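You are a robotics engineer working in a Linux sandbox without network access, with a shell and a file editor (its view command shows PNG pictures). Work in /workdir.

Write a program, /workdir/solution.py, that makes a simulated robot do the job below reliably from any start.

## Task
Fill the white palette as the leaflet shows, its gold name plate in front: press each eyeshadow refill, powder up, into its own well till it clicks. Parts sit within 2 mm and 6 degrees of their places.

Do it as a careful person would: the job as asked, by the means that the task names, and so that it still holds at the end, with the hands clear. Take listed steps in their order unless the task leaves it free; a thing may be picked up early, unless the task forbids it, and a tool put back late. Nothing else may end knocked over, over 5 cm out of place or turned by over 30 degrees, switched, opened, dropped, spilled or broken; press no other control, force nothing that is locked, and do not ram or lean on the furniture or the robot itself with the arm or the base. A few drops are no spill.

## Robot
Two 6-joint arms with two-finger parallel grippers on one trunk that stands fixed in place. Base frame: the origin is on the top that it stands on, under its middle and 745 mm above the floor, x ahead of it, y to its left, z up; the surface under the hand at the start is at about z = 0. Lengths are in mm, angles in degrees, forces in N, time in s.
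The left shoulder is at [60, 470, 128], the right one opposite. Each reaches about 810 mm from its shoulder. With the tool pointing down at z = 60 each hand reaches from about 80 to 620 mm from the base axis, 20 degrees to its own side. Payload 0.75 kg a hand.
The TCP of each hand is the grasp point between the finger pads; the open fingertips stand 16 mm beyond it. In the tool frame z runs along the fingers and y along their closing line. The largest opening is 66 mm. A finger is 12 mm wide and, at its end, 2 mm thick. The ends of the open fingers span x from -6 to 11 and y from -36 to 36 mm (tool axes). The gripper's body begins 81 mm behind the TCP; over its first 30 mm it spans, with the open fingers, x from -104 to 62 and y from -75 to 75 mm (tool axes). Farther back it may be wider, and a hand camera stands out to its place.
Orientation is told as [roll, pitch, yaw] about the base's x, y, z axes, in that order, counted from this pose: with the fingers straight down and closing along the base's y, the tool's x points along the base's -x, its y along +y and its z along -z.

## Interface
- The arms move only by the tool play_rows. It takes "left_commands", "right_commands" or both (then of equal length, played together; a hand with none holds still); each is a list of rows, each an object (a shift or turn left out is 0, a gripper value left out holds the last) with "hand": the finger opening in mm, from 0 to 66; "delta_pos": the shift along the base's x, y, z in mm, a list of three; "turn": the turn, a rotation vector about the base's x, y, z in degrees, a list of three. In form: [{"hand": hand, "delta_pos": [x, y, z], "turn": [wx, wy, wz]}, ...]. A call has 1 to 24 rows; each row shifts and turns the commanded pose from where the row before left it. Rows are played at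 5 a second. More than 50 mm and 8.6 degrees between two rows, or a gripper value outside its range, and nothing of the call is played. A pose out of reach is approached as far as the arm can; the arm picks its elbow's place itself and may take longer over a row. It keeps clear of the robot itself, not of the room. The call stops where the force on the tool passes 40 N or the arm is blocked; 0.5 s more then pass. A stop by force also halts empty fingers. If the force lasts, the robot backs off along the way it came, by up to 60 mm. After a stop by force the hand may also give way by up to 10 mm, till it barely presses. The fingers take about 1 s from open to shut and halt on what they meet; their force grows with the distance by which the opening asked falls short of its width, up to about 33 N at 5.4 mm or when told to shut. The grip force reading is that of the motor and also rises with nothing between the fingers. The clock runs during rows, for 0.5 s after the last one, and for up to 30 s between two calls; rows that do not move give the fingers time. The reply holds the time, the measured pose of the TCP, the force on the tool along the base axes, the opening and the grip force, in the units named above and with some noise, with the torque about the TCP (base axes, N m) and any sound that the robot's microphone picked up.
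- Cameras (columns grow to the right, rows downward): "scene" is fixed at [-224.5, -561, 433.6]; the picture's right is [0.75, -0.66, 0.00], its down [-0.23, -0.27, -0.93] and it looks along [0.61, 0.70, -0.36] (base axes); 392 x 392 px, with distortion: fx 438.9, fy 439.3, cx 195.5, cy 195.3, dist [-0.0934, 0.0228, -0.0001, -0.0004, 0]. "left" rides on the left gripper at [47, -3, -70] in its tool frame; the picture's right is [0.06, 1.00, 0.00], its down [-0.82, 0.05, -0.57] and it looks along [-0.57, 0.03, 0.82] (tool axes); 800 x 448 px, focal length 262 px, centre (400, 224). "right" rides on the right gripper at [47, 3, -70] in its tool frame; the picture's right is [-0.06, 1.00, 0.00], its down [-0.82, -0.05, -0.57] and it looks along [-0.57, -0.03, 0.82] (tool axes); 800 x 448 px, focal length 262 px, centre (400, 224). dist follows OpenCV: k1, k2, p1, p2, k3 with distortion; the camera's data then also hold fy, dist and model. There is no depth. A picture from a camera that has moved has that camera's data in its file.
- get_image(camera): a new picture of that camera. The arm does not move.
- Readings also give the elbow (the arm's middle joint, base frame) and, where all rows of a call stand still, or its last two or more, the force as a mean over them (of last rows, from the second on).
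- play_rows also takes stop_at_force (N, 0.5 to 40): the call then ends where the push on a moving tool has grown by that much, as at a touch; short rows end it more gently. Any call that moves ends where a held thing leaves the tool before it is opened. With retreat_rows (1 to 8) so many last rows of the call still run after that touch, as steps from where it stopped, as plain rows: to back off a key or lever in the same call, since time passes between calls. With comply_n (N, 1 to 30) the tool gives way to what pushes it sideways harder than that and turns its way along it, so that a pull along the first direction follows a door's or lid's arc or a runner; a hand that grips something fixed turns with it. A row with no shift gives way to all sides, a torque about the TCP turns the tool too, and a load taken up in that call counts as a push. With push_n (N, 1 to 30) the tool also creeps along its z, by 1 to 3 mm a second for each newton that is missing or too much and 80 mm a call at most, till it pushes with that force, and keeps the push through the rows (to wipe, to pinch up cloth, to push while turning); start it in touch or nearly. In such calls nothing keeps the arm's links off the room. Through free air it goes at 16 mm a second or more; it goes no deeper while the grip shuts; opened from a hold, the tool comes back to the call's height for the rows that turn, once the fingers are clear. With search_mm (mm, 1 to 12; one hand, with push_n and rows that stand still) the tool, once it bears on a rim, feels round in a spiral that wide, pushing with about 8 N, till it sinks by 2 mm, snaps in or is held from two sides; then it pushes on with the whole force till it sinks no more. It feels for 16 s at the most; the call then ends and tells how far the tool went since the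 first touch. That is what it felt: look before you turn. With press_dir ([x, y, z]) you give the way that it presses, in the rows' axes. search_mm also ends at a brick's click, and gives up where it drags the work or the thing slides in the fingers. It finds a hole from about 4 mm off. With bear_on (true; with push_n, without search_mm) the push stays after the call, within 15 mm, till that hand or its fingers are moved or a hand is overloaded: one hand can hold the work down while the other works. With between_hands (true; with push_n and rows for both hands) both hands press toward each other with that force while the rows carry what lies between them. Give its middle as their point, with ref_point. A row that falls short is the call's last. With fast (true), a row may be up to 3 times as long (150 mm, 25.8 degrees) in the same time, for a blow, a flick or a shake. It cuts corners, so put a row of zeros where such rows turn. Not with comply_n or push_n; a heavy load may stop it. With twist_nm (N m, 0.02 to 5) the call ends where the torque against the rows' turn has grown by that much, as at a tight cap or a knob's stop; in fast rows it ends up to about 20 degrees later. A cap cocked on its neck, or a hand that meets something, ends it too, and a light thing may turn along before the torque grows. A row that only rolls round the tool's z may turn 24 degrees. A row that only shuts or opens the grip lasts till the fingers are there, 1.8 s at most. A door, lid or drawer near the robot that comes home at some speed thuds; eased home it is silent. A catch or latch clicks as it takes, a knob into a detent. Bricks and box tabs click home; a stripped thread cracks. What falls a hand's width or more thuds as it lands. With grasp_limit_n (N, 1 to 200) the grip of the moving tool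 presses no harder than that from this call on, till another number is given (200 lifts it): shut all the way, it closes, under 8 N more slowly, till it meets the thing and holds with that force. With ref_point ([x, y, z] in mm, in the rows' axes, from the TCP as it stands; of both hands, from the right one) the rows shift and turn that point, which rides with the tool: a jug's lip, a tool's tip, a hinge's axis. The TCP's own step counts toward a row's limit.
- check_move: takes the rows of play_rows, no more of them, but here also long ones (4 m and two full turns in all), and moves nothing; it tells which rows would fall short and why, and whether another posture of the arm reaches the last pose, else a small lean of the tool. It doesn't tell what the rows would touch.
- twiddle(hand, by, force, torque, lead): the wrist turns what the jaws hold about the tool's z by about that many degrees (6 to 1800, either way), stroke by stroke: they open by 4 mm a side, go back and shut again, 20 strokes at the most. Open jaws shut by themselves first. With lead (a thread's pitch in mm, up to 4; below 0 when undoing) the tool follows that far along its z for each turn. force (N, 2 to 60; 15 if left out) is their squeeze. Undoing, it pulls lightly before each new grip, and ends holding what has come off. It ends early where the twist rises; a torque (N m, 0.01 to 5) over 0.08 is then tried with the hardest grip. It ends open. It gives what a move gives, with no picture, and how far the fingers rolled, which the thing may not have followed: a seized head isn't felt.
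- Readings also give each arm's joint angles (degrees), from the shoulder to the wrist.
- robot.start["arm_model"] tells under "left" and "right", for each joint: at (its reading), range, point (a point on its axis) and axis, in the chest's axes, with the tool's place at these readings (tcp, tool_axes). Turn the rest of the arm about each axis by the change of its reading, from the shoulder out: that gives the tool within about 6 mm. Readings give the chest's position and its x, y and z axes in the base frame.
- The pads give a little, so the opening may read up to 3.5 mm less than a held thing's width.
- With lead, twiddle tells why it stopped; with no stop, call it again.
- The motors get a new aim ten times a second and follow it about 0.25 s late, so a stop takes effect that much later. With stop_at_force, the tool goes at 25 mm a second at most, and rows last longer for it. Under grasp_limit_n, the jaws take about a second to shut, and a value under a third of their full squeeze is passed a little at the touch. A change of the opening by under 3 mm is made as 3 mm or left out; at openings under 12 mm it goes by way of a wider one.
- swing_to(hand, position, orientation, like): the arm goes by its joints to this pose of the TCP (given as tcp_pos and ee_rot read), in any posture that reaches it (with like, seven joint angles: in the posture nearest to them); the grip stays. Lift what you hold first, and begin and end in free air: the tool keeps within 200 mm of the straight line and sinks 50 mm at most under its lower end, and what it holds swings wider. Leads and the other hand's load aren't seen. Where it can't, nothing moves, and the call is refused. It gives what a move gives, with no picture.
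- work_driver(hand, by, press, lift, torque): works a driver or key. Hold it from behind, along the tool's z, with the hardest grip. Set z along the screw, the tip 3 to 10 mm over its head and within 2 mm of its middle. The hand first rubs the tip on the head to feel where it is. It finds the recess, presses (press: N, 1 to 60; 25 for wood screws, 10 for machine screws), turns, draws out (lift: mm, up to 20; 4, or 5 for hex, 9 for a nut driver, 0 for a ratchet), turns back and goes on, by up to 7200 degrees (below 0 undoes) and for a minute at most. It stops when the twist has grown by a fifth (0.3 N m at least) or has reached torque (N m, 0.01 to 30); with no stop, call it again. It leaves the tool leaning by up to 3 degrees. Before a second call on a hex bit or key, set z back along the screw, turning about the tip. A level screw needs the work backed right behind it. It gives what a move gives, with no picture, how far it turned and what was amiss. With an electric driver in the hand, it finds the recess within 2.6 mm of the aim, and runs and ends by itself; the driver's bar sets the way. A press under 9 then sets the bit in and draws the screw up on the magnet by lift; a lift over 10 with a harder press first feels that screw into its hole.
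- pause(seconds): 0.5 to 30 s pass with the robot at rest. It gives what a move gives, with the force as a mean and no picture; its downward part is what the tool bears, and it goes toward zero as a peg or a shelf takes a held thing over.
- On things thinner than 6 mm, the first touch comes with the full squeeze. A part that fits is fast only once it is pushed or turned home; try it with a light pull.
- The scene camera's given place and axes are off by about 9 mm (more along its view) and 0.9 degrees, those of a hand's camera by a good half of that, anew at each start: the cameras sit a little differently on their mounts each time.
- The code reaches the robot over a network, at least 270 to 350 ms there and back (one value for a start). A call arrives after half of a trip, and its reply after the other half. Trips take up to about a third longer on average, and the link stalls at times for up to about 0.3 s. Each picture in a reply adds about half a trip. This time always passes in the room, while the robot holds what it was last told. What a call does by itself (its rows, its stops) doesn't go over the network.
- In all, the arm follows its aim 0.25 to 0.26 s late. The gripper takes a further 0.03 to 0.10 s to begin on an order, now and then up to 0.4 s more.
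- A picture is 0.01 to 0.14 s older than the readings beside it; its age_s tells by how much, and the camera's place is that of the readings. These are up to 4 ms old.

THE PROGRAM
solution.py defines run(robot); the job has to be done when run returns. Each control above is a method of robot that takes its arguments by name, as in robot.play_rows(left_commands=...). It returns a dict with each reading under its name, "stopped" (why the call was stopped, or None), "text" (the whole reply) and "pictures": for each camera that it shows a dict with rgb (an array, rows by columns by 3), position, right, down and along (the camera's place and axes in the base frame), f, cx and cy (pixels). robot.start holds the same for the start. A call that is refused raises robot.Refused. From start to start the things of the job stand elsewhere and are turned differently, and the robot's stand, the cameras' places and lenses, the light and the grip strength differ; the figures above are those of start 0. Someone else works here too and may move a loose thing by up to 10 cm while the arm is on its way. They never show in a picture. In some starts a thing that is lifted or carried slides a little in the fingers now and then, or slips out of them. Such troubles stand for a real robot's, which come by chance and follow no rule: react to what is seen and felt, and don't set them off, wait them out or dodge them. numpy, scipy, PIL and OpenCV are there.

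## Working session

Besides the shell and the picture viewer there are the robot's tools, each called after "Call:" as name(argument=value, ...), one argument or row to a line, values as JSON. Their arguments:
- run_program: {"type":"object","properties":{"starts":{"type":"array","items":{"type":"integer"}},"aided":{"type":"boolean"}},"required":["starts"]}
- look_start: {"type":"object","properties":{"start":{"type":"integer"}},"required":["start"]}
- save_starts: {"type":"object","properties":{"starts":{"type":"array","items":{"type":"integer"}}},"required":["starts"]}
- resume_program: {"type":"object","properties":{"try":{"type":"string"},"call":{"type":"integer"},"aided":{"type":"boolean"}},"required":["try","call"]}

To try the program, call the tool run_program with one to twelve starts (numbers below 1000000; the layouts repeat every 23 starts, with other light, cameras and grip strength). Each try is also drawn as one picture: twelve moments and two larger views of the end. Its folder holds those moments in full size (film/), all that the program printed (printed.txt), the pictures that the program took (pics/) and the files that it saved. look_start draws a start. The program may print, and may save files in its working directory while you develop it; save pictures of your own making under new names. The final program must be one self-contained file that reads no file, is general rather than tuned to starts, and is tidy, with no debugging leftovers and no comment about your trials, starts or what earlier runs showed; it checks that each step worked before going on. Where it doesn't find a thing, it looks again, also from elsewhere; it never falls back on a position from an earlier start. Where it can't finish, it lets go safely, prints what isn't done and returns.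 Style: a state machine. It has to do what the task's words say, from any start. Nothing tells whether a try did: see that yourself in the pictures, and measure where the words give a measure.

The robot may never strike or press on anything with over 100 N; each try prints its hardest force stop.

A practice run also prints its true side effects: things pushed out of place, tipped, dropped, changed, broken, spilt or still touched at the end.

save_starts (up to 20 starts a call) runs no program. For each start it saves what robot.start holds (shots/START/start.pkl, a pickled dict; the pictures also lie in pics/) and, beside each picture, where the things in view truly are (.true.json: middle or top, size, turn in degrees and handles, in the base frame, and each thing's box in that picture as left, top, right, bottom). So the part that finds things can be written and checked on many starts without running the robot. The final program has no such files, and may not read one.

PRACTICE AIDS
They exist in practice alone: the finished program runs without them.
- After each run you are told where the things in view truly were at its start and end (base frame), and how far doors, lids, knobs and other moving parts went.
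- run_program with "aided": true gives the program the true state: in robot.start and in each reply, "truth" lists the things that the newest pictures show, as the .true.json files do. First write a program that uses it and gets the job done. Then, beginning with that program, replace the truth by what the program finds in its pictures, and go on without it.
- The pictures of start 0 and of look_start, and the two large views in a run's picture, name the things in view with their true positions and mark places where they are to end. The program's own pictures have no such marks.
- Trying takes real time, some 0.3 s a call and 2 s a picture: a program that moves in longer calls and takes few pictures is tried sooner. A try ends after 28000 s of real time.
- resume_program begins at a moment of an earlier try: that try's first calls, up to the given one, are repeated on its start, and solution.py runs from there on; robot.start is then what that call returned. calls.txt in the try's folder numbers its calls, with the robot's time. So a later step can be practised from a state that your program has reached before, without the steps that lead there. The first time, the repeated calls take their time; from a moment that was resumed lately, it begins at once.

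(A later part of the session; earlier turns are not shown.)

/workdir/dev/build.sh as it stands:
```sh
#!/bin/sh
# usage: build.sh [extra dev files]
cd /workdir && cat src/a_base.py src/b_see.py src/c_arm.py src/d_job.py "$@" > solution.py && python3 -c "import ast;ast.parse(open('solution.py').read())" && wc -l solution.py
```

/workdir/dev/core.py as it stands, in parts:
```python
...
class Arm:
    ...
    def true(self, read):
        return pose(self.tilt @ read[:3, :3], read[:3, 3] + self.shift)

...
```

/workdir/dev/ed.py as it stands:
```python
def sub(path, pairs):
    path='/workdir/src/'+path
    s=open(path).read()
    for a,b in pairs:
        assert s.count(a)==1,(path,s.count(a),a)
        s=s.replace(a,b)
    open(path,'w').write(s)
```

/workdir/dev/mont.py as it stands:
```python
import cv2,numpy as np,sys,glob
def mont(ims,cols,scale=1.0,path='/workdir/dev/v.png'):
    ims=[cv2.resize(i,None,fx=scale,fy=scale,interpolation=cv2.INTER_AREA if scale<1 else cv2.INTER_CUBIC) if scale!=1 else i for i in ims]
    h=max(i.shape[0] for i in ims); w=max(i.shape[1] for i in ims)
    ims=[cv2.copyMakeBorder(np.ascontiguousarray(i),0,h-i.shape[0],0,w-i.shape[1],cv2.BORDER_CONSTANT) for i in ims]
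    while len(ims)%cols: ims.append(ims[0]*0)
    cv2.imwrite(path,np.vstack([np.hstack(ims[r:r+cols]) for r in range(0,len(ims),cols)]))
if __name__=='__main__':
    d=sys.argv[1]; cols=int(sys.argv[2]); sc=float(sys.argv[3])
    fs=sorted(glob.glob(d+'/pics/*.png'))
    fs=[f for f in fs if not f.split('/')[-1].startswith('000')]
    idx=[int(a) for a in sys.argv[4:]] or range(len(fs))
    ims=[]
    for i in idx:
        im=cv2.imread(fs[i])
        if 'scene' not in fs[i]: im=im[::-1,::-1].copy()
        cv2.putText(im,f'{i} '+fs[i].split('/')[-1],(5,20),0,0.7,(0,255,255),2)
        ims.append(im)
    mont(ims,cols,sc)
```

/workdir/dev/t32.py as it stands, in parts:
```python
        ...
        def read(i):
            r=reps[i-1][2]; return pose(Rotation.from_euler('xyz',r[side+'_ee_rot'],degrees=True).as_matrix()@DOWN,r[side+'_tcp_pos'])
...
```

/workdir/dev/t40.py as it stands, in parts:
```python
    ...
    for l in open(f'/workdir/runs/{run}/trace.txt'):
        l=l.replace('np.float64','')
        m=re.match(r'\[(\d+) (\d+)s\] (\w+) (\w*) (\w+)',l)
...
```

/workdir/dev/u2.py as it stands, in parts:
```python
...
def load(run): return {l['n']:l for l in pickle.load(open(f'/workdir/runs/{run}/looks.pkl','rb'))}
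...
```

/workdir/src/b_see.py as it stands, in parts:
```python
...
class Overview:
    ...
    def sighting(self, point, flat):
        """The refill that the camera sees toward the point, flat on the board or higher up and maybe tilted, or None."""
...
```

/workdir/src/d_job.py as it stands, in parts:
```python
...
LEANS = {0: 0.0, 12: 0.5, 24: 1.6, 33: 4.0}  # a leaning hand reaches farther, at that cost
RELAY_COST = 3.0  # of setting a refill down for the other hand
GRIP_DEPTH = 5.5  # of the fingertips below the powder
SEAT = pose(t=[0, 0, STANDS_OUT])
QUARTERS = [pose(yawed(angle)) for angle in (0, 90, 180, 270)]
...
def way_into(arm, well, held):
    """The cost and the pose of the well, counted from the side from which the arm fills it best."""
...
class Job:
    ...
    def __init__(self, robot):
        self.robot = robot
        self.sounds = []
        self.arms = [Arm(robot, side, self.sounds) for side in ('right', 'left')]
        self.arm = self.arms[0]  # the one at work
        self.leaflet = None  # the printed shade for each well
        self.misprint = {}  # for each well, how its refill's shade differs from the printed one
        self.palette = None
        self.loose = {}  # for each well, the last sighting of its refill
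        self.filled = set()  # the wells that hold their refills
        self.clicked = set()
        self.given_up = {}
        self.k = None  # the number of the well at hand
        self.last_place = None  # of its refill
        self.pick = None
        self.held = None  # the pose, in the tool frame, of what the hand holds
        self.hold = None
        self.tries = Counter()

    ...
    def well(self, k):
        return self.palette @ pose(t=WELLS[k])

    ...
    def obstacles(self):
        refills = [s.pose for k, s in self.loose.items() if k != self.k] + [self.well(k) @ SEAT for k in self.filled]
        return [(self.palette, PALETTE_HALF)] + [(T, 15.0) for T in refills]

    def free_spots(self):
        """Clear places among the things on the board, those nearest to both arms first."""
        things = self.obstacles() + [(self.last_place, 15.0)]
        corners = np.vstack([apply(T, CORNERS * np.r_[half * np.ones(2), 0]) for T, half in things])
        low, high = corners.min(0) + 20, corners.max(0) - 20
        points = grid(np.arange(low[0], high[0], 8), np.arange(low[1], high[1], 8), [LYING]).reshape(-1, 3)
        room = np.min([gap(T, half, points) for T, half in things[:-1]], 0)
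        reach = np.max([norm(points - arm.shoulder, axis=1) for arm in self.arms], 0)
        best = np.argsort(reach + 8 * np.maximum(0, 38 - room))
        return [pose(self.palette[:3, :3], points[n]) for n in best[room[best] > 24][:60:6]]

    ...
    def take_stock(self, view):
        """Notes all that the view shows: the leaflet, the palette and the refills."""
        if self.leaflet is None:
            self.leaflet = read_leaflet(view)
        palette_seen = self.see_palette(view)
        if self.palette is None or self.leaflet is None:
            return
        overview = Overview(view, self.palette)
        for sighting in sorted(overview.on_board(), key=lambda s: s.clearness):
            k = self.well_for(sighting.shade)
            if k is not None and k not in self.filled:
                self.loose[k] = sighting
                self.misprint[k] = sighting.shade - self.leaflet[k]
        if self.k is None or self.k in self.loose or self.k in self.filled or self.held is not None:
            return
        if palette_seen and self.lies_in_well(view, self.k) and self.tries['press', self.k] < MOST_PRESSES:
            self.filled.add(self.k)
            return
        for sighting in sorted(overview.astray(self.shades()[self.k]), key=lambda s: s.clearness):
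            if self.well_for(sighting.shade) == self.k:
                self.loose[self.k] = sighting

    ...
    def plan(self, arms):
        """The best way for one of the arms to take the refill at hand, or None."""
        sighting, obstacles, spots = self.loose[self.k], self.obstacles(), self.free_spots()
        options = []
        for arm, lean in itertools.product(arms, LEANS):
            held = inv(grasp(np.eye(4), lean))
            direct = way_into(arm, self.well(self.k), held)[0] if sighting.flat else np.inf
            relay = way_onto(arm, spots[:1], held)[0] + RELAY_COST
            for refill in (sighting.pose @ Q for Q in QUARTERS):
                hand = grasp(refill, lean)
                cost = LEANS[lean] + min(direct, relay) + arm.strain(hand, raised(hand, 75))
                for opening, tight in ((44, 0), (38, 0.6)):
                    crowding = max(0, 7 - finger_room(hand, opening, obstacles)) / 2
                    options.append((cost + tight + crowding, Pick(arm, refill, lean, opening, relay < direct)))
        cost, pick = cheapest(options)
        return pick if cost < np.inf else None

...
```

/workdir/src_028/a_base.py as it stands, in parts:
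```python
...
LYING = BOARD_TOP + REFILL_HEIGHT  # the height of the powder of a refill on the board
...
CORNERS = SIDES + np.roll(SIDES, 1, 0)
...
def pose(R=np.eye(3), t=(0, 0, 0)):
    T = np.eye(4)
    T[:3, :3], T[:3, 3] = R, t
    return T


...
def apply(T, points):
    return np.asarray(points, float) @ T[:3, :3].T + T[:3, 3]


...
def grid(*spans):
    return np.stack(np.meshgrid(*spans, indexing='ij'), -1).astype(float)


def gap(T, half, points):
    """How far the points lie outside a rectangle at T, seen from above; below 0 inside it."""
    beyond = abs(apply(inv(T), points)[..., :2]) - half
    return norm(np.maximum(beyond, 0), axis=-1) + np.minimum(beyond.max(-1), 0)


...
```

Call:
run_program(
  starts=[472,473,474,475,476,477,478,479,480,481,482],
  aided=false,
)

```text
start 472: the program ran to its end; ended at 508 s after 233 calls; force stops 0; side effects: none; picture: runs/030_start472/film.png
truly, at the start (base frame, mm): white refill palette middle [277.0, -56.0, 17.0], turned -2.0 degrees; cream eyeshadow refill middle [365.0, -265.0, 16.0], turned -90.0 degrees; pink eyeshadow refill middle [226.0, 105.0, 16.0], turned -173.0 degrees; gold eyeshadow refill middle [245.0, -195.0, 16.0], turned -90.0 degrees; orange eyeshadow refill middle [365.0, 185.0, 16.0], turned -90.0 degrees; red eyeshadow refill middle [365.0, 115.0, 16.0], turned -90.0 degrees; purple eyeshadow refill middle [245.0, -265.0, 16.0], turned -90.0 degrees; teal eyeshadow refill middle [245.0, 185.0, 16.0], turned -90.0 degrees; brown eyeshadow refill middle [346.0, -204.0, 16.0], turned -79.0 degrees; black eyeshadow refill middle [305.0, 150.0, 16.0], turned -90.0 degrees; grey work board middle [325.0, -40.0, 5.0], turned -90.0 degrees; palette leaflet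 middle [592.0, -40.0, 133.0], turned -90.0 degrees
truly, at the end (base frame, mm): white refill palette middle [291.0, -46.0, 17.0], turned -85.0 degrees; cream eyeshadow refill middle [341.0, 5.0, 25.0], turned 4.0 degrees; pink eyeshadow refill middle [345.0, -41.0, 25.0], turned -176.0 degrees; gold eyeshadow refill middle [348.0, -87.0, 25.0], turned -86.0 degrees; orange eyeshadow refill middle [295.0, 1.0, 25.0], turned -86.0 degrees; red eyeshadow refill middle [299.0, -45.0, 25.0], turned -84.0 degrees; purple eyeshadow refill middle [303.0, -91.0, 25.0], turned -85.0 degrees; teal eyeshadow refill middle [249.0, -3.0, 25.0], turned -86.0 degrees; brown eyeshadow refill middle [253.0, -49.0, 25.0], turned 5.0 degrees; black eyeshadow refill middle [257.0, -95.0, 25.0], turned -86.0 degrees
turn_palette: the right arm stopped: stopped in row 22 (right hand): the held thing left the tool; the commanded pose is now the measured one
All refills have clicked into their wells.

start 473: the program ran to its end; ended at 537 s after 241 calls; force stops 0; side effects: none; picture: runs/030_start473/film.png
truly, at the start (base frame, mm): white refill palette middle [297.0, -90.0, 17.0], turned -90.0 degrees; cream eyeshadow refill middle [365.0, -315.0, 16.0], turned -90.0 degrees; pink eyeshadow refill middle [245.0, 65.0, 16.0], turned -90.0 degrees; gold eyeshadow refill middle [237.0, -263.0, 16.0], turned 15.0 degrees; orange eyeshadow refill middle [365.0, 135.0, 16.0], turned -90.0 degrees; red eyeshadow refill middle [365.0, 65.0, 16.0], turned -90.0 degrees; purple eyeshadow refill middle [245.0, -315.0, 16.0], turned -90.0 degrees; teal eyeshadow refill middle [246.0, 147.0, 16.0], turned 102.0 degrees; brown eyeshadow refill middle [375.0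, -271.0, 16.0], turned 82.0 degrees; black eyeshadow refill middle [305.0, 100.0, 16.0], turned -90.0 degrees; grey work board middle [325.0, -90.0, 5.0], turned -90.0 degrees; palette leaflet middle [592.0, -90.0, 133.0], turned -90.0 degrees
truly, at the end (base frame, mm): white refill palette middle [316.0, -79.0, 17.0], turned -89.0 degrees; cream eyeshadow refill middle [369.0, -32.0, 25.0], turned 2.0 degrees; pink eyeshadow refill middle [370.0, -78.0, 25.0], turned -90.0 degrees; gold eyeshadow refill middle [370.0, -124.0, 25.0], turned 1.0 degrees; orange eyeshadow refill middle [323.0, -33.0, 25.0], turned -89.0 degrees; red eyeshadow refill middle [324.0, -79.0, 25.0], turned -89.0 degrees; purple eyeshadow refill middle [324.0, -125.0, 25.0], turned 1.0 degrees; teal eyeshadow refill middle [277.0, -34.0, 25.0], turned 92.0 degrees; brown eyeshadow refill middle [278.0, -80.0, 25.0], turned -179.0 degrees; black eyeshadow refill middle [278.0, -126.0, 25.0], turned -89.0 degrees; grey work board middle [325.0, -90.0, 5.0], turned -90.0 degrees
All refills have clicked into their wells.

start 474: the program ran to its end; ended at 556 s after 250 calls; force stops 0; side effects: none; picture: runs/030_start474/film.png
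truly, at the start (base frame, mm): white refill palette middle [297.0, 60.0, 17.0], turned -90.0 degrees; cream eyeshadow refill middle [365.0, -165.0, 16.0], turned -90.0 degrees; pink eyeshadow refill middle [253.0, 231.0, 16.0], turned 28.0 degrees; gold eyeshadow refill middle [245.0, -95.0, 16.0], turned -90.0 degrees; orange eyeshadow refill middle [365.0, 285.0, 16.0], turned -90.0 degrees; red eyeshadow refill middle [378.0, 224.0, 16.0], turned 54.0 degrees; purple eyeshadow refill middle [259.0, -175.0, 16.0], turned -157.0 degrees; teal eyeshadow refill middle [245.0, 285.0, 16.0], turned -90.0 degrees; brown eyeshadow refill middle [365.0, -95.0, 16.0], turned -90.0 degrees; black eyeshadow refill middle [305.0, 250.0, 16.0], turned -90.0 degrees; grey work board middle [325.0, 60.0, 5.0], turned -90.0 degrees; palette leaflet middle [596.0, 74.0, 133.0], turned -91.0 degrees
truly, at the end (base frame, mm): white refill palette middle [312.0, 51.0, 17.0], turned -91.0 degrees; cream eyeshadow refill middle [367.0, 96.0, 25.0], turned -2.0 degrees; pink eyeshadow refill middle [366.0, 50.0, 25.0], turned 0.0 degrees; gold eyeshadow refill middle [365.0, 4.0, 25.0], turned -90.0 degrees; orange eyeshadow refill middle [321.0, 97.0, 25.0], turned 180.0 degrees; red eyeshadow refill middle [320.0, 51.0, 25.0], turned 0.0 degrees; purple eyeshadow refill middle [319.0, 5.0, 25.0], turned -92.0 degrees; teal eyeshadow refill middle [275.0, 98.0, 25.0], turned 180.0 degrees; brown eyeshadow refill middle [274.0, 52.0, 25.0], turned -92.0 degrees; black eyeshadow refill middle [273.0, 6.0, 25.0], turned 180.0 degrees; grey work board middle [325.0, 60.0, 5.0], turned -90.0 degrees
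All refills have clicked into their wells.

start 475: the program ran to its end; ended at 567 s after 248 calls; force stops 0; side effects: none; picture: runs/030_start475/film.png
truly, at the start (base frame, mm): white refill palette middle [297.0, 60.0, 17.0], turned -90.0 degrees; cream eyeshadow refill middle [365.0, -165.0, 16.0], turned -90.0 degrees; pink eyeshadow refill middle [245.0, 215.0, 16.0], turned -90.0 degrees; gold eyeshadow refill middle [245.0, -95.0, 16.0], turned -90.0 degrees; orange eyeshadow refill middle [365.0, 285.0, 16.0], turned -90.0 degrees; red eyeshadow refill middle [351.0, 197.0, 16.0], turned -150.0 degrees; purple eyeshadow refill middle [228.0, -154.0, 16.0], turned 36.0 degrees; teal eyeshadow refill middle [245.0, 285.0, 16.0], turned -90.0 degrees; brown eyeshadow refill middle [360.0, -105.0, 16.0], turned -49.0 degrees; black eyeshadow refill middle [305.0, 250.0, 16.0], turned -90.0 degrees; grey work board middle [325.0, 60.0, 5.0], turned -90.0 degrees; palette leaflet middle [594.0, 29.0, 133.0], turned -90.0 degrees
truly, at the end (base frame, mm): white refill palette middle [313.0, 46.0, 17.0], turned -92.0 degrees; cream eyeshadow refill middle [369.0, 91.0, 25.0], turned -2.0 degrees; pink eyeshadow refill middle [367.0, 45.0, 25.0], turned -91.0 degrees; gold eyeshadow refill middle [366.0, -1.0, 25.0], turned -91.0 degrees; orange eyeshadow refill middle [323.0, 92.0, 25.0], turned 179.0 degrees; red eyeshadow refill middle [321.0, 46.0, 25.0], turned 178.0 degrees; purple eyeshadow refill middle [320.0, 0.0, 25.0], turned 87.0 degrees; teal eyeshadow refill middle [277.0, 93.0, 25.0], turned 179.0 degrees; brown eyeshadow refill middle [275.0, 47.0, 25.0], turned -3.0 degrees; black eyeshadow refill middle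 [274.0, 1.0, 25.0], turned -180.0 degrees; grey work board middle [325.0, 60.0, 5.0], turned -90.0 degrees
All refills have clicked into their wells.

start 476: the program ran to its end; ended at 535 s after 246 calls; force stops 0; side effects: none; picture: runs/030_start476/film.png
truly, at the start (base frame, mm): white refill palette middle [297.0, 110.0, 17.0], turned -90.0 degrees; cream eyeshadow refill middle [365.0, -115.0, 16.0], turned -90.0 degrees; pink eyeshadow refill middle [245.0, 265.0, 16.0], turned -90.0 degrees; gold eyeshadow refill middle [264.0, -38.0, 16.0], turned 11.0 degrees; orange eyeshadow refill middle [382.0, 319.0, 16.0], turned -91.0 degrees; red eyeshadow refill middle [367.0, 250.0, 16.0], turned -131.0 degrees; purple eyeshadow refill middle [245.0, -115.0, 16.0], turned -90.0 degrees; teal eyeshadow refill middle [245.0, 335.0, 16.0], turned -90.0 degrees; brown eyeshadow refill middle [365.0, -45.0, 16.0], turned -90.0 degrees; black eyeshadow refill middle [305.0, 300.0, 16.0], turned -90.0 degrees; grey work board middle [325.0, 110.0, 5.0], turned -90.0 degrees; palette leaflet middle [592.0, 110.0, 133.0], turned -90.0 degrees
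truly, at the end (base frame, mm): white refill palette middle [314.0, 88.0, 17.0], turned -91.0 degrees; cream eyeshadow refill middle [369.0, 133.0, 25.0], turned -2.0 degrees; pink eyeshadow refill middle [368.0, 87.0, 25.0], turned -91.0 degrees; gold eyeshadow refill middle [367.0, 41.0, 25.0], turned 0.0 degrees; orange eyeshadow refill middle [323.0, 134.0, 25.0], turned 180.0 degrees; red eyeshadow refill middle [322.0, 88.0, 25.0], turned 179.0 degrees; purple eyeshadow refill middle [321.0, 42.0, 25.0], turned -90.0 degrees; teal eyeshadow refill middle [277.0, 135.0, 25.0], turned 179.0 degrees; brown eyeshadow refill middle [276.0, 89.0, 25.0], turned -91.0 degrees; black eyeshadow refill middle [275.0, 43.0, 25.0], turned 180.0 degrees; grey work board middle [325.0, 110.0, 5.0], turned -90.0 degrees
take_refill: the refill is not where it was
All refills have clicked into their wells.

start 477: the program ran to its end; ended at 512 s after 236 calls; force stops 0; side effects: none; picture: runs/030_start477/film.png
truly, at the start (base frame, mm): white refill palette middle [297.0, 10.0, 17.0], turned -90.0 degrees; cream eyeshadow refill middle [365.0, -215.0, 16.0], turned -90.0 degrees; pink eyeshadow refill middle [245.0, 165.0, 16.0], turned -90.0 degrees; gold eyeshadow refill middle [257.0, -164.0, 16.0], turned 41.0 degrees; orange eyeshadow refill middle [365.0, 235.0, 16.0], turned -90.0 degrees; red eyeshadow refill middle [365.0, 165.0, 16.0], turned -90.0 degrees; purple eyeshadow refill middle [245.0, -215.0, 16.0], turned -90.0 degrees; teal eyeshadow refill middle [252.0, 251.0, 16.0], turned 156.0 degrees; brown eyeshadow refill middle [351.0, -162.0, 16.0], turned 97.0 degrees; black eyeshadow refill middle [305.0, 200.0,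 16.0], turned -90.0 degrees; grey work board middle [325.0, 10.0, 5.0], turned -90.0 degrees; palette leaflet middle [592.0, 10.0, 133.0], turned -90.0 degrees
truly, at the end (base frame, mm): white refill palette middle [313.0, 8.0, 17.0], turned -90.0 degrees; cream eyeshadow refill middle [366.0, 55.0, 25.0], turned 0.0 degrees; pink eyeshadow refill middle [367.0, 9.0, 25.0], turned -89.0 degrees; gold eyeshadow refill middle [367.0, -37.0, 25.0], turned 90.0 degrees; orange eyeshadow refill middle [320.0, 54.0, 25.0], turned -179.0 degrees; red eyeshadow refill middle [321.0, 8.0, 25.0], turned -89.0 degrees; purple eyeshadow refill middle [321.0, -38.0, 25.0], turned -90.0 degrees; teal eyeshadow refill middle [274.0, 54.0, 25.0], turned 91.0 degrees; brown eyeshadow refill middle [275.0, 8.0, 25.0], turned 179.0 degrees; black eyeshadow refill middle [275.0, -38.0, 25.0], turned -90.0 degrees
take_refill: the fingers missed the refill
All refills have clicked into their wells.

start 478: the program ran to its end; ended at 528 s after 241 calls; force stops 0; side effects: none; picture: runs/030_start478/film.png
truly, at the start (base frame, mm): white refill palette middle [277.0, 15.0, 17.0], turned 71.0 degrees; cream eyeshadow refill middle [365.0, -215.0, 16.0], turned -90.0 degrees; pink eyeshadow refill middle [245.0, 165.0, 16.0], turned -90.0 degrees; gold eyeshadow refill middle [245.0, -145.0, 16.0], turned -90.0 degrees; orange eyeshadow refill middle [365.0, 235.0, 16.0], turned -90.0 degrees; red eyeshadow refill middle [365.0, 165.0, 16.0], turned -90.0 degrees; purple eyeshadow refill middle [261.0, -225.0, 16.0], turned 134.0 degrees; teal eyeshadow refill middle [255.0, 229.0, 16.0], turned -30.0 degrees; brown eyeshadow refill middle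 [365.0, -145.0, 16.0], turned -90.0 degrees; black eyeshadow refill middle [305.0, 200.0, 16.0], turned -90.0 degrees; grey work board middle [325.0, 10.0, 5.0], turned -90.0 degrees; palette leaflet middle [592.0, 10.0, 133.0], turned -90.0 degrees
truly, at the end (base frame, mm): white refill palette middle [294.0, 8.0, 17.0], turned -90.0 degrees; cream eyeshadow refill middle [348.0, 54.0, 25.0], turned 0.0 degrees; pink eyeshadow refill middle [348.0, 8.0, 25.0], turned -89.0 degrees; gold eyeshadow refill middle [348.0, -38.0, 25.0], turned -91.0 degrees; orange eyeshadow refill middle [302.0, 54.0, 25.0], turned 179.0 degrees; red eyeshadow refill middle [302.0, 8.0, 25.0], turned -89.0 degrees; purple eyeshadow refill middle [302.0, -38.0, 25.0], turned 178.0 degrees; teal eyeshadow refill middle [256.0, 55.0, 25.0], turned -90.0 degrees; brown eyeshadow refill middle [256.0, 9.0, 25.0], turned -91.0 degrees; black eyeshadow refill middle [256.0, -37.0, 25.0], turned -90.0 degrees
All refills have clicked into their wells.

start 479: the program ran to its end; ended at 588 s after 268 calls; force stops 0; side effects: none; picture: runs/030_start479/film.png
truly, at the start (base frame, mm): white refill palette middle [283.0, 134.0, 17.0], turned 160.0 degrees; cream eyeshadow refill middle [365.0, -115.0, 16.0], turned -90.0 degrees; pink eyeshadow refill middle [245.0, 265.0, 16.0], turned -90.0 degrees; gold eyeshadow refill middle [237.0, -29.0, 16.0], turned 122.0 degrees; orange eyeshadow refill middle [365.0, 335.0, 16.0], turned -90.0 degrees; red eyeshadow refill middle [365.0, 265.0, 16.0], turned -90.0 degrees; purple eyeshadow refill middle [253.0, -132.0, 16.0], turned -175.0 degrees; teal eyeshadow refill middle [256.0, 348.0, 16.0], turned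 105.0 degrees; brown eyeshadow refill middle [365.0, -45.0, 16.0], turned -90.0 degrees; black eyeshadow refill middle [305.0, 300.0, 16.0], turned -90.0 degrees; palette leaflet middle [592.0, 110.0, 133.0], turned -90.0 degrees; grey work board middle [325.0, 110.0, 5.0], turned -90.0 degrees
truly, at the end (base frame, mm): white refill palette middle [350.0, 93.0, 17.0], turned -89.0 degrees; cream eyeshadow refill middle [403.0, 139.0, 25.0], turned -89.0 degrees; pink eyeshadow refill middle [404.0, 93.0, 25.0], turned -178.0 degrees; gold eyeshadow refill middle [405.0, 47.0, 25.0], turned 92.0 degrees; orange eyeshadow refill middle [357.0, 139.0, 25.0], turned -90.0 degrees; red eyeshadow refill middle [358.0, 93.0, 25.0], turned -178.0 degrees; purple eyeshadow refill middle [359.0, 47.0, 25.0], turned -179.0 degrees; teal eyeshadow refill middle [311.0, 138.0, 25.0], turned 1.0 degrees; brown eyeshadow refill middle [312.0, 92.0, 25.0], turned -88.0 degrees; black eyeshadow refill middle [313.0, 46.0, 25.0], turned -178.0 degrees; grey work board middle [325.0, 110.0, 5.0], turned -90.0 degrees
All refills have clicked into their wells.

start 480: the program ran to its end; ended at 563 s after 249 calls; force stops 0; side effects: none; picture: runs/030_start480/film.png
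truly, at the start (base frame, mm): white refill palette middle [297.0, 10.0, 17.0], turned -90.0 degrees; cream eyeshadow refill middle [365.0, -215.0, 16.0], turned -90.0 degrees; pink eyeshadow refill middle [245.0, 165.0, 16.0], turned -90.0 degrees; gold eyeshadow refill middle [245.0, -145.0, 16.0], turned -90.0 degrees; orange eyeshadow refill middle [365.0, 235.0, 16.0], turned -90.0 degrees; red eyeshadow refill middle [365.0, 165.0, 16.0], turned -90.0 degrees; purple eyeshadow refill middle [245.0, -215.0, 16.0], turned -90.0 degrees; teal eyeshadow refill middle [238.0, 224.0, 16.0], turned -151.0 degrees; brown eyeshadow refill middle [365.0, -145.0, 16.0], turned -90.0 degrees; black eyeshadow refill middle [305.0, 200.0, 16.0], turned -90.0 degrees; grey work board middle [325.0, 10.0, 5.0], turned -90.0 degrees; palette leaflet middle [597.0, 10.0, 133.0], turned -90.0 degrees
truly, at the end (base frame, mm): white refill palette middle [310.0, 4.0, 17.0], turned -90.0 degrees; cream eyeshadow refill middle [365.0, 50.0, 25.0], turned 0.0 degrees; pink eyeshadow refill middle [364.0, 4.0, 25.0], turned -89.0 degrees; gold eyeshadow refill middle [364.0, -42.0, 25.0], turned -92.0 degrees; orange eyeshadow refill middle [319.0, 50.0, 25.0], turned 180.0 degrees; red eyeshadow refill middle [318.0, 4.0, 25.0], turned -91.0 degrees; purple eyeshadow refill middle [318.0, -42.0, 25.0], turned -91.0 degrees; teal eyeshadow refill middle [273.0, 51.0, 25.0], turned -180.0 degrees; brown eyeshadow refill middle [272.0, 5.0, 25.0], turned -90.0 degrees; black eyeshadow refill middle [272.0, -41.0, 25.0], turned -90.0 degrees
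All refills have clicked into their wells.

start 481: the program ran to its end; ended at 516 s after 233 calls; force stops 0; side effects: none; picture: runs/030_start481/film.png
truly, at the start (base frame, mm): white refill palette middle [297.0, -90.0, 17.0], turned -90.0 degrees; cream eyeshadow refill middle [365.0, -315.0, 16.0], turned -90.0 degrees; pink eyeshadow refill middle [245.0, 65.0, 16.0], turned -90.0 degrees; gold eyeshadow refill middle [238.0, -229.0, 16.0], turned 167.0 degrees; orange eyeshadow refill middle [365.0, 135.0, 16.0], turned -90.0 degrees; red eyeshadow refill middle [365.0, 65.0, 16.0], turned -90.0 degrees; purple eyeshadow refill middle [245.0, -315.0, 16.0], turned -90.0 degrees; teal eyeshadow refill middle [245.0, 135.0, 16.0], turned -90.0 degrees; brown eyeshadow refill middle [381.0, -231.0, 16.0], turned -57.0 degrees; black eyeshadow refill middle [305.0, 100.0, 16.0], turned -90.0 degrees; grey work board middle [325.0, -90.0, 5.0], turned -90.0 degrees; palette leaflet middle [595.0, -89.0, 133.0], turned -90.0 degrees
truly, at the end (base frame, mm): white refill palette middle [311.0, -81.0, 17.0], turned -89.0 degrees; cream eyeshadow refill middle [364.0, -34.0, 25.0], turned 0.0 degrees; pink eyeshadow refill middle [365.0, -80.0, 25.0], turned -89.0 degrees; gold eyeshadow refill middle [366.0, -126.0, 25.0], turned -178.0 degrees; orange eyeshadow refill middle [318.0, -35.0, 25.0], turned -89.0 degrees; red eyeshadow refill middle [319.0, -81.0, 25.0], turned -88.0 degrees; purple eyeshadow refill middle [320.0, -127.0, 25.0], turned 1.0 degrees; teal eyeshadow refill middle [254.0, -20.0, 32.0], turned -89.0 degrees; brown eyeshadow refill middle [273.0, -82.0, 25.0], turned 1.0 degrees; black eyeshadow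 refill middle [274.0, -128.0, 25.0], turned -90.0 degrees; grey work board middle [325.0, -90.0, 5.0], turned -90.0 degrees
line_up: the left arm stopped: stopped in row 9 (left hand): the held thing left the tool; the commanded pose is now the measured one
locate: the refill or its well is out of reach
locate: the refill or its well is out of reach
locate: the refill or its well is out of reach
locate: the refill or its well is out of reach
locate: the refill or its well is out of reach
locate: the refill or its well is out of reach
Not done: well 9, its refill did not click in after many tries.

start 482: the program ran to its end; ended at 530 s after 245 calls; force stops 0; side effects: none; picture: runs/030_start482/film.png
truly, at the start (base frame, mm): white refill palette middle [297.0, 60.0, 17.0], turned -90.0 degrees; cream eyeshadow refill middle [365.0, -165.0, 16.0], turned -90.0 degrees; pink eyeshadow refill middle [245.0, 215.0, 16.0], turned -90.0 degrees; gold eyeshadow refill middle [245.0, -95.0, 16.0], turned -90.0 degrees; orange eyeshadow refill middle [365.0, 285.0, 16.0], turned -90.0 degrees; red eyeshadow refill middle [365.0, 215.0, 16.0], turned -90.0 degrees; purple eyeshadow refill middle [245.0, -165.0, 16.0], turned -90.0 degrees; teal eyeshadow refill middle [245.0, 285.0, 16.0], turned -90.0 degrees; brown eyeshadow refill middle [365.0, -95.0, 16.0], turned -90.0 degrees; black eyeshadow refill middle [305.0, 250.0, 16.0], turned -90.0 degrees; grey work board middle [325.0, 60.0, 5.0], turned -90.0 degrees; palette leaflet middle [592.0, 60.0, 133.0], turned -90.0 degrees
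truly, at the end (base frame, mm): white refill palette middle [313.0, 51.0, 17.0], turned -92.0 degrees; cream eyeshadow refill middle [368.0, 95.0, 25.0], turned -91.0 degrees; pink eyeshadow refill middle [367.0, 49.0, 25.0], turned -91.0 degrees; gold eyeshadow refill middle [366.0, 3.0, 25.0], turned -91.0 degrees; orange eyeshadow refill middle [322.0, 96.0, 25.0], turned 179.0 degrees; red eyeshadow refill middle [321.0, 50.0, 25.0], turned 179.0 degrees; purple eyeshadow refill middle [320.0, 4.0, 25.0], turned -91.0 degrees; teal eyeshadow refill middle [276.0, 98.0, 25.0], turned 178.0 degrees; brown eyeshadow refill middle [275.0, 52.0, 25.0], turned -92.0 degrees; black eyeshadow refill middle [274.0, 6.0, 25.0], turned 179.0 degrees; grey work board middle [325.0, 60.0, 5.0], turned -90.0 degrees
All refills have clicked into their wells.
```

```bash
cd /workdir; for r in 472 477 479 481; do echo; echo $r; awk '{printf "%s", ($4=="get_image"?"G"n++"("$1") ":".")}' runs/030_start$r/calls.txt | (if [ $r = 481 ]; then tail -c 300; else sed 's/([0-9]*)//g'; fi); done; cd dev; python3 - <<'E'
import cv2,glob
from mont import mont
fs=[f for f in sorted(glob.glob('/workdir/runs/030_start481/pics/*.png')) if not f.split('/')[-1].startswith('000')]
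ims=[]
for i in range(len(fs)-12,len(fs)):
    im=cv2.imread(fs[i])[::-1,::-1].copy(); cv2.putText(im,f'G{i}',(5,30),0,1,(0,255,255),2); ims.append(im)
mont(ims,3,0.62)
E
```

```text
472
..G0 .G1 .G2 .......G3 .G4 .G5 ...G6 ..G7 .G8 ..G9 ...G10 ....G11 .G12 ...G13 ..G14 .G15 ..G16 ...G17 ....G18 .G19 ...G20 ..G21 .G22 ...G23 ...G24 ....G25 .G26 ...G27 ..G28 .G29 ..G30 ...G31 .....G32 .G33 ...G34 ..G35 .G36 ...G37 ...G38 ....G39 .G40 ...G41 ..G42 .G43 ..G44 ...G45 ....G46 .G47 ...G48 ..G49 .G50 ..G51 ...G52 .....G53 .G54 ...G55 ..G56 .G57 ...G58 ...G59 .....G60 .G61 ...G62 ..G63 .G64 ..G65 ...G66 ....G67 .G68 .
477
..G0 ..G1 ..G2 .G3 ...G4 ..G5 .G6 ..G7 ...G8 .....G9 .G10 ...G11 ..G12 .G13 ...G14 ...G15 .....G16 .G17 ...G18 ..G19 .G20 ..G21 ...G22 ....G23 .G24 ...G25 ..G26 .G27 ..G28 ...G29 .....G30 .G31 ...G32 ..G33 .G34 ...G35 ...G36 ....G37 .G38 ...G39 ..G40 .G41 ..G42 ...G43 ....G44 .G45 ......G46 .G47 .G48 ...G49 ..G50 .G51 ...G52 ...G53 .....G54 .G55 ...G56 ..G57 .G58 ..G59 ...G60 .....G61 .G62 ...G63 ..G64 .G65 ..G66 ...G67 ....G68 .
479
..G0 .G1 ..G2 .G3 .G4 ..G5 ..G6 .G7 ........G8 .G9 .G10 ...G11 ..G12 .G13 ..G14 ...G15 ....G16 .G17 ...G18 ..G19 .G20 ..G21 ...G22 .....G23 .G24 ...G25 ..G26 ......G27 .G28 ...G29 ..G30 .G31 ..G32 ...G33 ....G34 .G35 ...G36 ..G37 .G38 ..G39 ...G40 ....G41 .G42 ...G43 ..G44 .G45 ..G46 ...G47 ....G48 .G49 ...G50 ..G51 .G52 ..G53 ...G54 ....G55 .G56 ...G57 ..G58 .G59 ..G60 ...G61 ....G62 .G63 ...G64 ........G65 ..G66 .G67 ..G68 ...G69 ....G70 .G71 ...G72 ...G73 .G74 ..G75 ...G76 ....G77 .G78 .
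481
.....G45(155) .G46(157) ...G47(161) ..G48(164) .G49(166) ..G50(169) ...G51(173) ....G52(178) .G53(180) ...G54(184) ..G55(187) .G56(189) ..G57(192) ...G58(196) .....G59(202) .G60(204) ...G61(208) ..G62(211) ...G63(215) .G64(217) .G65(219) .G66(221) .G67(223) .G68(225) .G69(227) ..G70(230) .G71(232) .
```

View /workdir/dev/v.png

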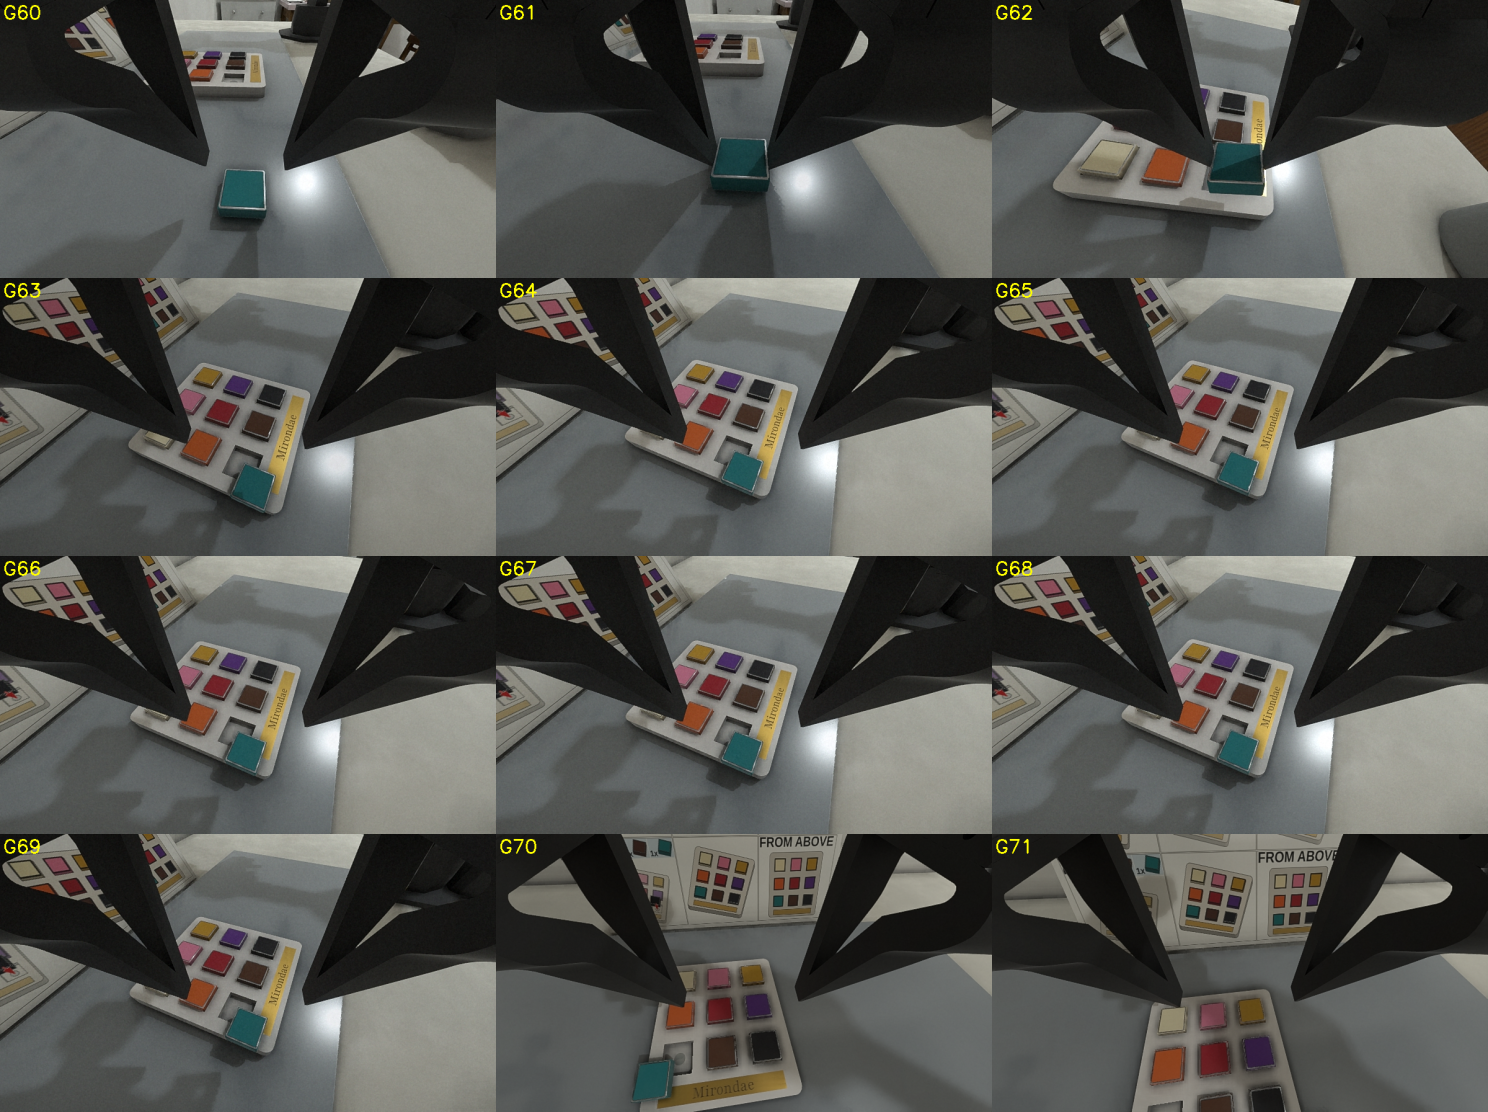

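```bash
cd /workdir/dev; cp -r ../src ../src_030; cp ../solution.py ../src_030/; cat inj_drop.py; python3 - <<'E'
import json,glob
f=sorted(glob.glob('/workdir/shots/*/pics/*scene.true.json'))[0]
d=json.load(open(f)); d=d if isinstance(d,list) else d.get('things',d)
print([t for t in d if 'board' in t['name']])
E
python3 - <<'E'
import cv2,glob
from mont import mont
ims=[]
for r,idx in (('030_start477',(44,45,46)),('030_start472',(1,2,3)),('030_start479',(3,4,7))):
    fs=[f for f in sorted(glob.glob(f'/workdir/runs/{r}/pics/*.png')) if not f.split('/')[-1].startswith('000')]
    for i in idx:
        im=cv2.imread(fs[i])[::-1,::-1].copy(); cv2.putText(im,f'{r[-3:]} G{i}',(5,30),0,1,(0,255,255),2); ims.append(im)
mont(ims,3,0.55)
E
```

```text
def inject(job, spy):
    rng = np.random.default_rng(int(abs(spy.start['left_tcp_pos'][0]) * 10))
    plan = {int(k): w for k, w in zip(rng.permutation(9)[:4], ['rise', 'travel', 'travel', 'near'])}
    old = Arm.play
    def play(self, rows):
        import sys
        stack = []
        f = sys._getframe(1)
        while f: stack.append(f.f_code.co_name); f = f.f_back
        w = plan.get(job.k)
        if job.held is not None and w and 'move' in stack:
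            hit = w == 'rise' and 'take_refill' in stack or w == 'travel' and 'carry' in stack and 'travel' in stack or w == 'near' and 'carry' in stack and 'travel' not in stack
            if hit:
                del plan[job.k]
                m = max(1, int(len(rows) * rng.uniform(0.25, 0.9)))
                old(self, rows[:m]); old(self, [{'hand': 36.0}, {}]); old(self, [{'hand': 0.0}, {}])
                note('   TROUBLE injected drop', w, apply(self.now, TIP))
                self.reset_aim()
                raise Trouble('the held thing left the tool')
        return old(self, rows)
    Arm.play = play
[{'name': 'grey work board', 'centre': [325.0, 10.0, 5.0], 'size': [760.0, 320.0, 9.0], 'yaw': -90.0, 'tilt': 0, 'foot_top_z': [0.0, 9.0], 'box': [49, 185, 348, 393]}]
```

View /workdir/dev/v.png

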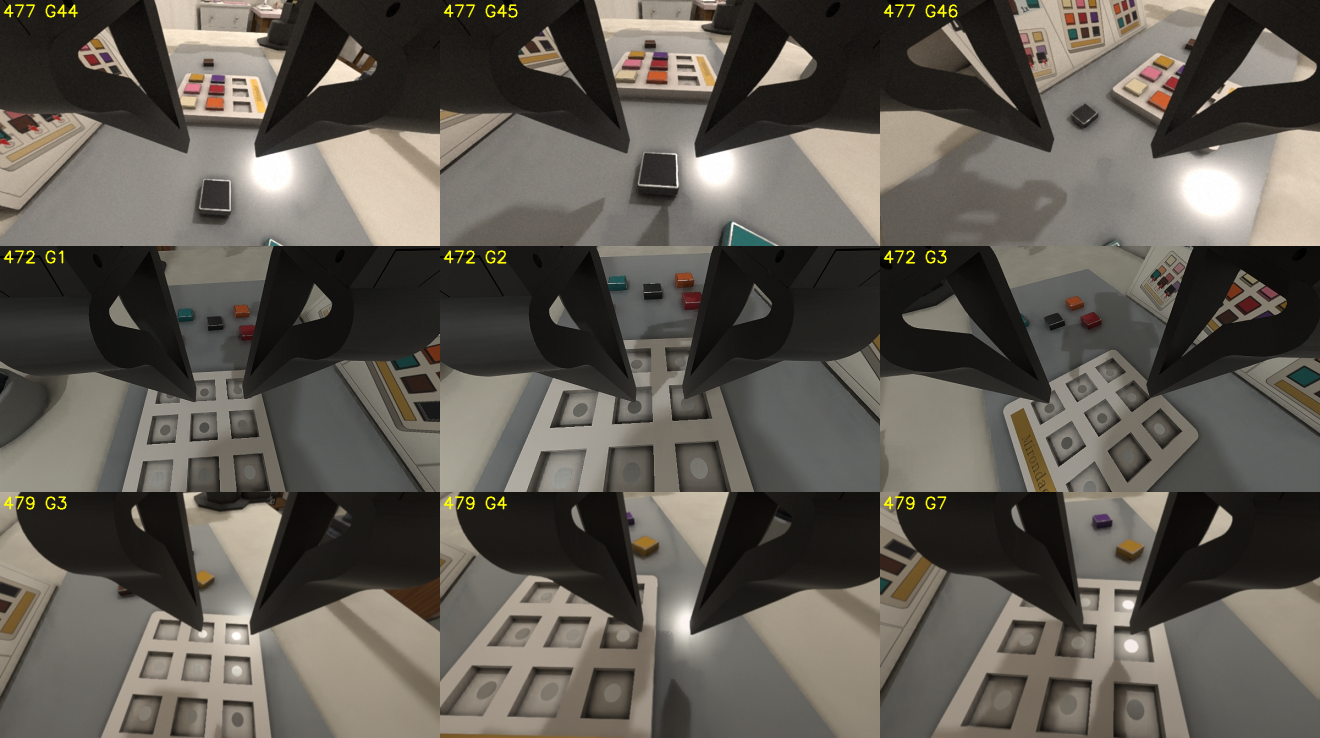

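```bash
cd /workdir/dev; cat > e95.py <<'E'
from ed import sub
sub('d_job.py',[
('''RELAY_COST = 3.0  # of setting a refill down for the other hand
''','''RELAY_COST = 3.0  # of setting a refill down for the other hand
UNSURE_COST = 12.0  # of going straight to the well with a refill that did not lie flat on the board
'''),
('''        self.filled = set()  # the wells that hold their refills
''','''        self.first_places = {}  # for each well, where its refill lay on the board at first
        self.filled = set()  # the wells that hold their refills
'''),
('''        """Clear places among the things on the board, those nearest to both arms first."""
        things = self.obstacles() + [(self.last_place, 15.0)]
        corners = np.vstack([apply(T, CORNERS * np.r_[half * np.ones(2), 0]) for T, half in things])
        low, high = corners.min(0) + 20, corners.max(0) - 20
        points = grid(np.arange(low[0], high[0], 8), np.arange(low[1], high[1], 8), [LYING]).reshape(-1, 3)
        room = np.min([gap(T, half, points) for T, half in things[:-1]], 0)
''','''        """Clear places on the part of the board over which the refills were spread, those nearest to both arms first."""
        places = np.array([self.palette[:3, 3], *self.first_places.values()])
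        low, high = places.min(0) - 10, places.max(0) + 10
        points = grid(np.arange(low[0], high[0], 8), np.arange(low[1], high[1], 8), [LYING]).reshape(-1, 3)
        room = np.min([gap(T, half, points) for T, half in self.obstacles()], 0)
'''),
('''                self.loose[k] = sighting
                self.misprint''','''                self.loose[k] = sighting
                self.first_places.setdefault(k, sighting.pose[:3, 3])
                self.misprint'''),
('''            direct = way_into(arm, self.well(self.k), held)[0] if sighting.flat else np.inf
''','''            direct = way_into(arm, self.well(self.k), held)[0] + (0 if sighting.flat else UNSURE_COST)
'''),
])
E
PYTHONPATH=. python3 e95.py
python3 - <<'E'
s=open('/workdir/dev/inj_drop.py').read()
s=s.replace("plan = {int(k): w for k, w in zip(rng.permutation(9)[:4], ['rise', 'travel', 'travel', 'near'])}","plan = {8: 'near', **{int(k): w for k, w in zip(rng.permutation(8)[:2], ['near', 'travel'])}}")
s=s.replace("w == 'near' and 'carry' in stack and 'travel' not in stack","w == 'near' and 'line_up' in stack")
open('/workdir/dev/inj_drop.py','w').write(s)
E
cd ..; sh dev/build.sh dev/spy.py
```

```text
1485 solution.py
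```

Call:
run_program(
  starts=[481],
  aided=true,
)

```text
start 481: the program ran to its end; ended at 526 s after 240 calls; force stops 0; side effects: none; picture: runs/031_start481/film.png
truly, at the start (base frame, mm): white refill palette middle [297.0, -90.0, 17.0], turned -90.0 degrees; cream eyeshadow refill middle [365.0, -315.0, 16.0], turned -90.0 degrees; pink eyeshadow refill middle [245.0, 65.0, 16.0], turned -90.0 degrees; gold eyeshadow refill middle [238.0, -229.0, 16.0], turned 167.0 degrees; orange eyeshadow refill middle [365.0, 135.0, 16.0], turned -90.0 degrees; red eyeshadow refill middle [365.0, 65.0, 16.0], turned -90.0 degrees; purple eyeshadow refill middle [245.0, -315.0, 16.0], turned -90.0 degrees; teal eyeshadow refill middle [245.0, 135.0, 16.0], turned -90.0 degrees; brown eyeshadow refill middle [381.0, -231.0, 16.0], turned -57.0 degrees; black eyeshadow refill middle [305.0, 100.0, 16.0], turned -90.0 degrees; grey work board middle [325.0, -90.0, 5.0], turned -90.0 degrees; palette leaflet middle [595.0, -89.0, 133.0], turned -90.0 degrees
truly, at the end (base frame, mm): white refill palette middle [313.0, -78.0, 17.0], turned -88.0 degrees; cream eyeshadow refill middle [365.0, -31.0, 25.0], turned 1.0 degrees; pink eyeshadow refill middle [367.0, -77.0, 25.0], turned -88.0 degrees; gold eyeshadow refill middle [368.0, -123.0, 25.0], turned -179.0 degrees; orange eyeshadow refill middle [319.0, -32.0, 25.0], turned -87.0 degrees; red eyeshadow refill middle [321.0, -78.0, 25.0], turned -89.0 degrees; purple eyeshadow refill middle [322.0, -124.0, 25.0], turned 1.0 degrees; teal eyeshadow refill middle [273.0, -34.0, 25.0], turned -88.0 degrees; brown eyeshadow refill middle [275.0, -80.0, 25.0], turned 1.0 degrees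; black eyeshadow refill middle [276.0, -126.0, 25.0], turned -89.0 degrees; grey work board middle [325.0, -90.0, 5.0], turned -90.0 degrees
All refills have clicked into their wells.
calls 240 t 526 cpu 62
```

```bash
cd /workdir; sed 's/np.float64//g; s/array//g' runs/031_start481/trace.txt | grep -nE "hold|^\[|TROUBLE|call" | tail -32 | cut -c1-170; sh dev/build.sh dev/spy.py dev/inj_drop.py; cat dev/sm.sh
```

```text
127:[148 325s] locate black left
132:[152 338s] take_refill black right
133:[173 382s] carry black right
135:     hold True [ 1.1 -0.   4.9  0.  -0.1  0. ] at [-17.1  13.2  51. ] [ 9.6  8.7 -2.4] z [33.6 38.2 38.4] 28.9
136:[175 385s] line_up black right
138:     hold True [ 1.1 -0.   4.9  0.  -0.1  0. ] at [-7.   6.5 29.7] [9.  8.9 0.1] z [12.4 17.  17. ] 28.9
139:[177 389s] insert black right
141:     hold True [ 1.1 -0.   4.9  0.  -0.1  0. ] at [ 3.3 -1.7  9.1] [ 9.3  9.2 -0.1] z [-8.3 -3.5 -3.5] 28.9
142:[182 399s] press black right
145:   call 186 play_rows ['heard: snap'] None
146:[187 410s] locate brown right
151:[189 413s] take_refill brown right
152:[196 428s] carry brown right
154:     hold True [ 1.1 -0.   0.4  0.  -0.1  0. ] at [-20.5  23.1  51.4] [ 9.1 10.3  0.4] z [33.7 38.5 39.1] 28.9
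155:[198 432s] line_up brown right
157:     hold True [ 1.1 -0.   0.4  0.  -0.1  0. ] at [-4.8  5.5 30.6] [ 9.   8.8 -0.1] z [13.3 17.9 18. ] 28.9
158:[200 437s] insert brown right
160:     hold True [ 1.1 -0.   0.4  0.  -0.1  0. ] at [ 1.7 -2.  10.2] [9.4 9.1 0.2] z [-7.3 -2.6 -2.4] 28.9
161:[205 447s] press brown right
164:   call 209 play_rows ['heard: snap'] None
165:[210 457s] locate teal right
170:[213 467s] take_refill teal left
171:[220 482s] carry teal left
173:     hold True [-0.1  0.  -1.1  0.  -0.1  0. ] at [-13.1  -6.   54.9] [-8.9  9.7  0.9] z [37.4 42.  42.5] 28.9
174:[222 484s] line_up teal left
176:     hold True [-0.1  0.  -1.1  0.  -0.1  0. ] at [-6.6 -5.5 28.8] [-8.9  8.8 -0.2] z [11.5 16.1 16.2] 28.9
177:[224 489s] insert teal left
179:     hold True [-0.1  0.  -1.1  0.  -0.1  0. ] at [ 2.6  1.9 10.8] [-9.5  9.3 -0.1] z [-6.7 -1.9 -1.8] 28.9
180:[229 499s] press teal left
183:   call 233 play_rows ['heard: snap'] None
184:[234 508s] inspect  left
197:[239 521s] finish  right
1507 solution.py
#!/bin/sh
# short state summary of runs
for r in "$@"; do echo "== $r"; python3 - "$r" <<'PY'
import sys,re
out=[];last=None
for l in open(f'/workdir/runs/{sys.argv[1]}/trace.txt'):
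    m=re.match(r'\[(\d+) (\d+)s\] (\w+) (\w*) (\w+)',l)
    if m:
        if m[4]!=last: out.append(f'\n{m[4]}[{m[1]}]:'); last=m[4]
        out.append({'take_refill':'take','locate':'loc','insert':'ins','line_up':'lu'}.get(m[3],m[3].upper() if m[3] not in('carry','press') else m[3])+('' if m[3] not in('take_refill','press') else '/'+m[5][0]))
    elif 'TROUBLE' in l or 'REFUSED' in l: out.append('<'+l.strip()[:110]+'>')
    elif 'heard' in l: out.append(re.search(r"heard: ([^']*)",l)[1])
    elif re.match(r'\s+pal \d+ False',l): out.append('nopal'+l.split()[1])
    elif re.match(r'\s+hold False',l): out.append('NOHOLD')
    elif re.match(r'\s+lies \w+ False',l): out.append('nolies')
    elif re.match(r'\s+plan \(',l):
        p=l.split('(')[1].replace("'",'').replace(')','').split(', '); s=f'({p[2]},{p[3]}{p[4].strip()[:1]})'
        if out[-1][0]=='(': out[-1]=s
        else: out.append(s)
print(' '.join(out))
PY
done
```

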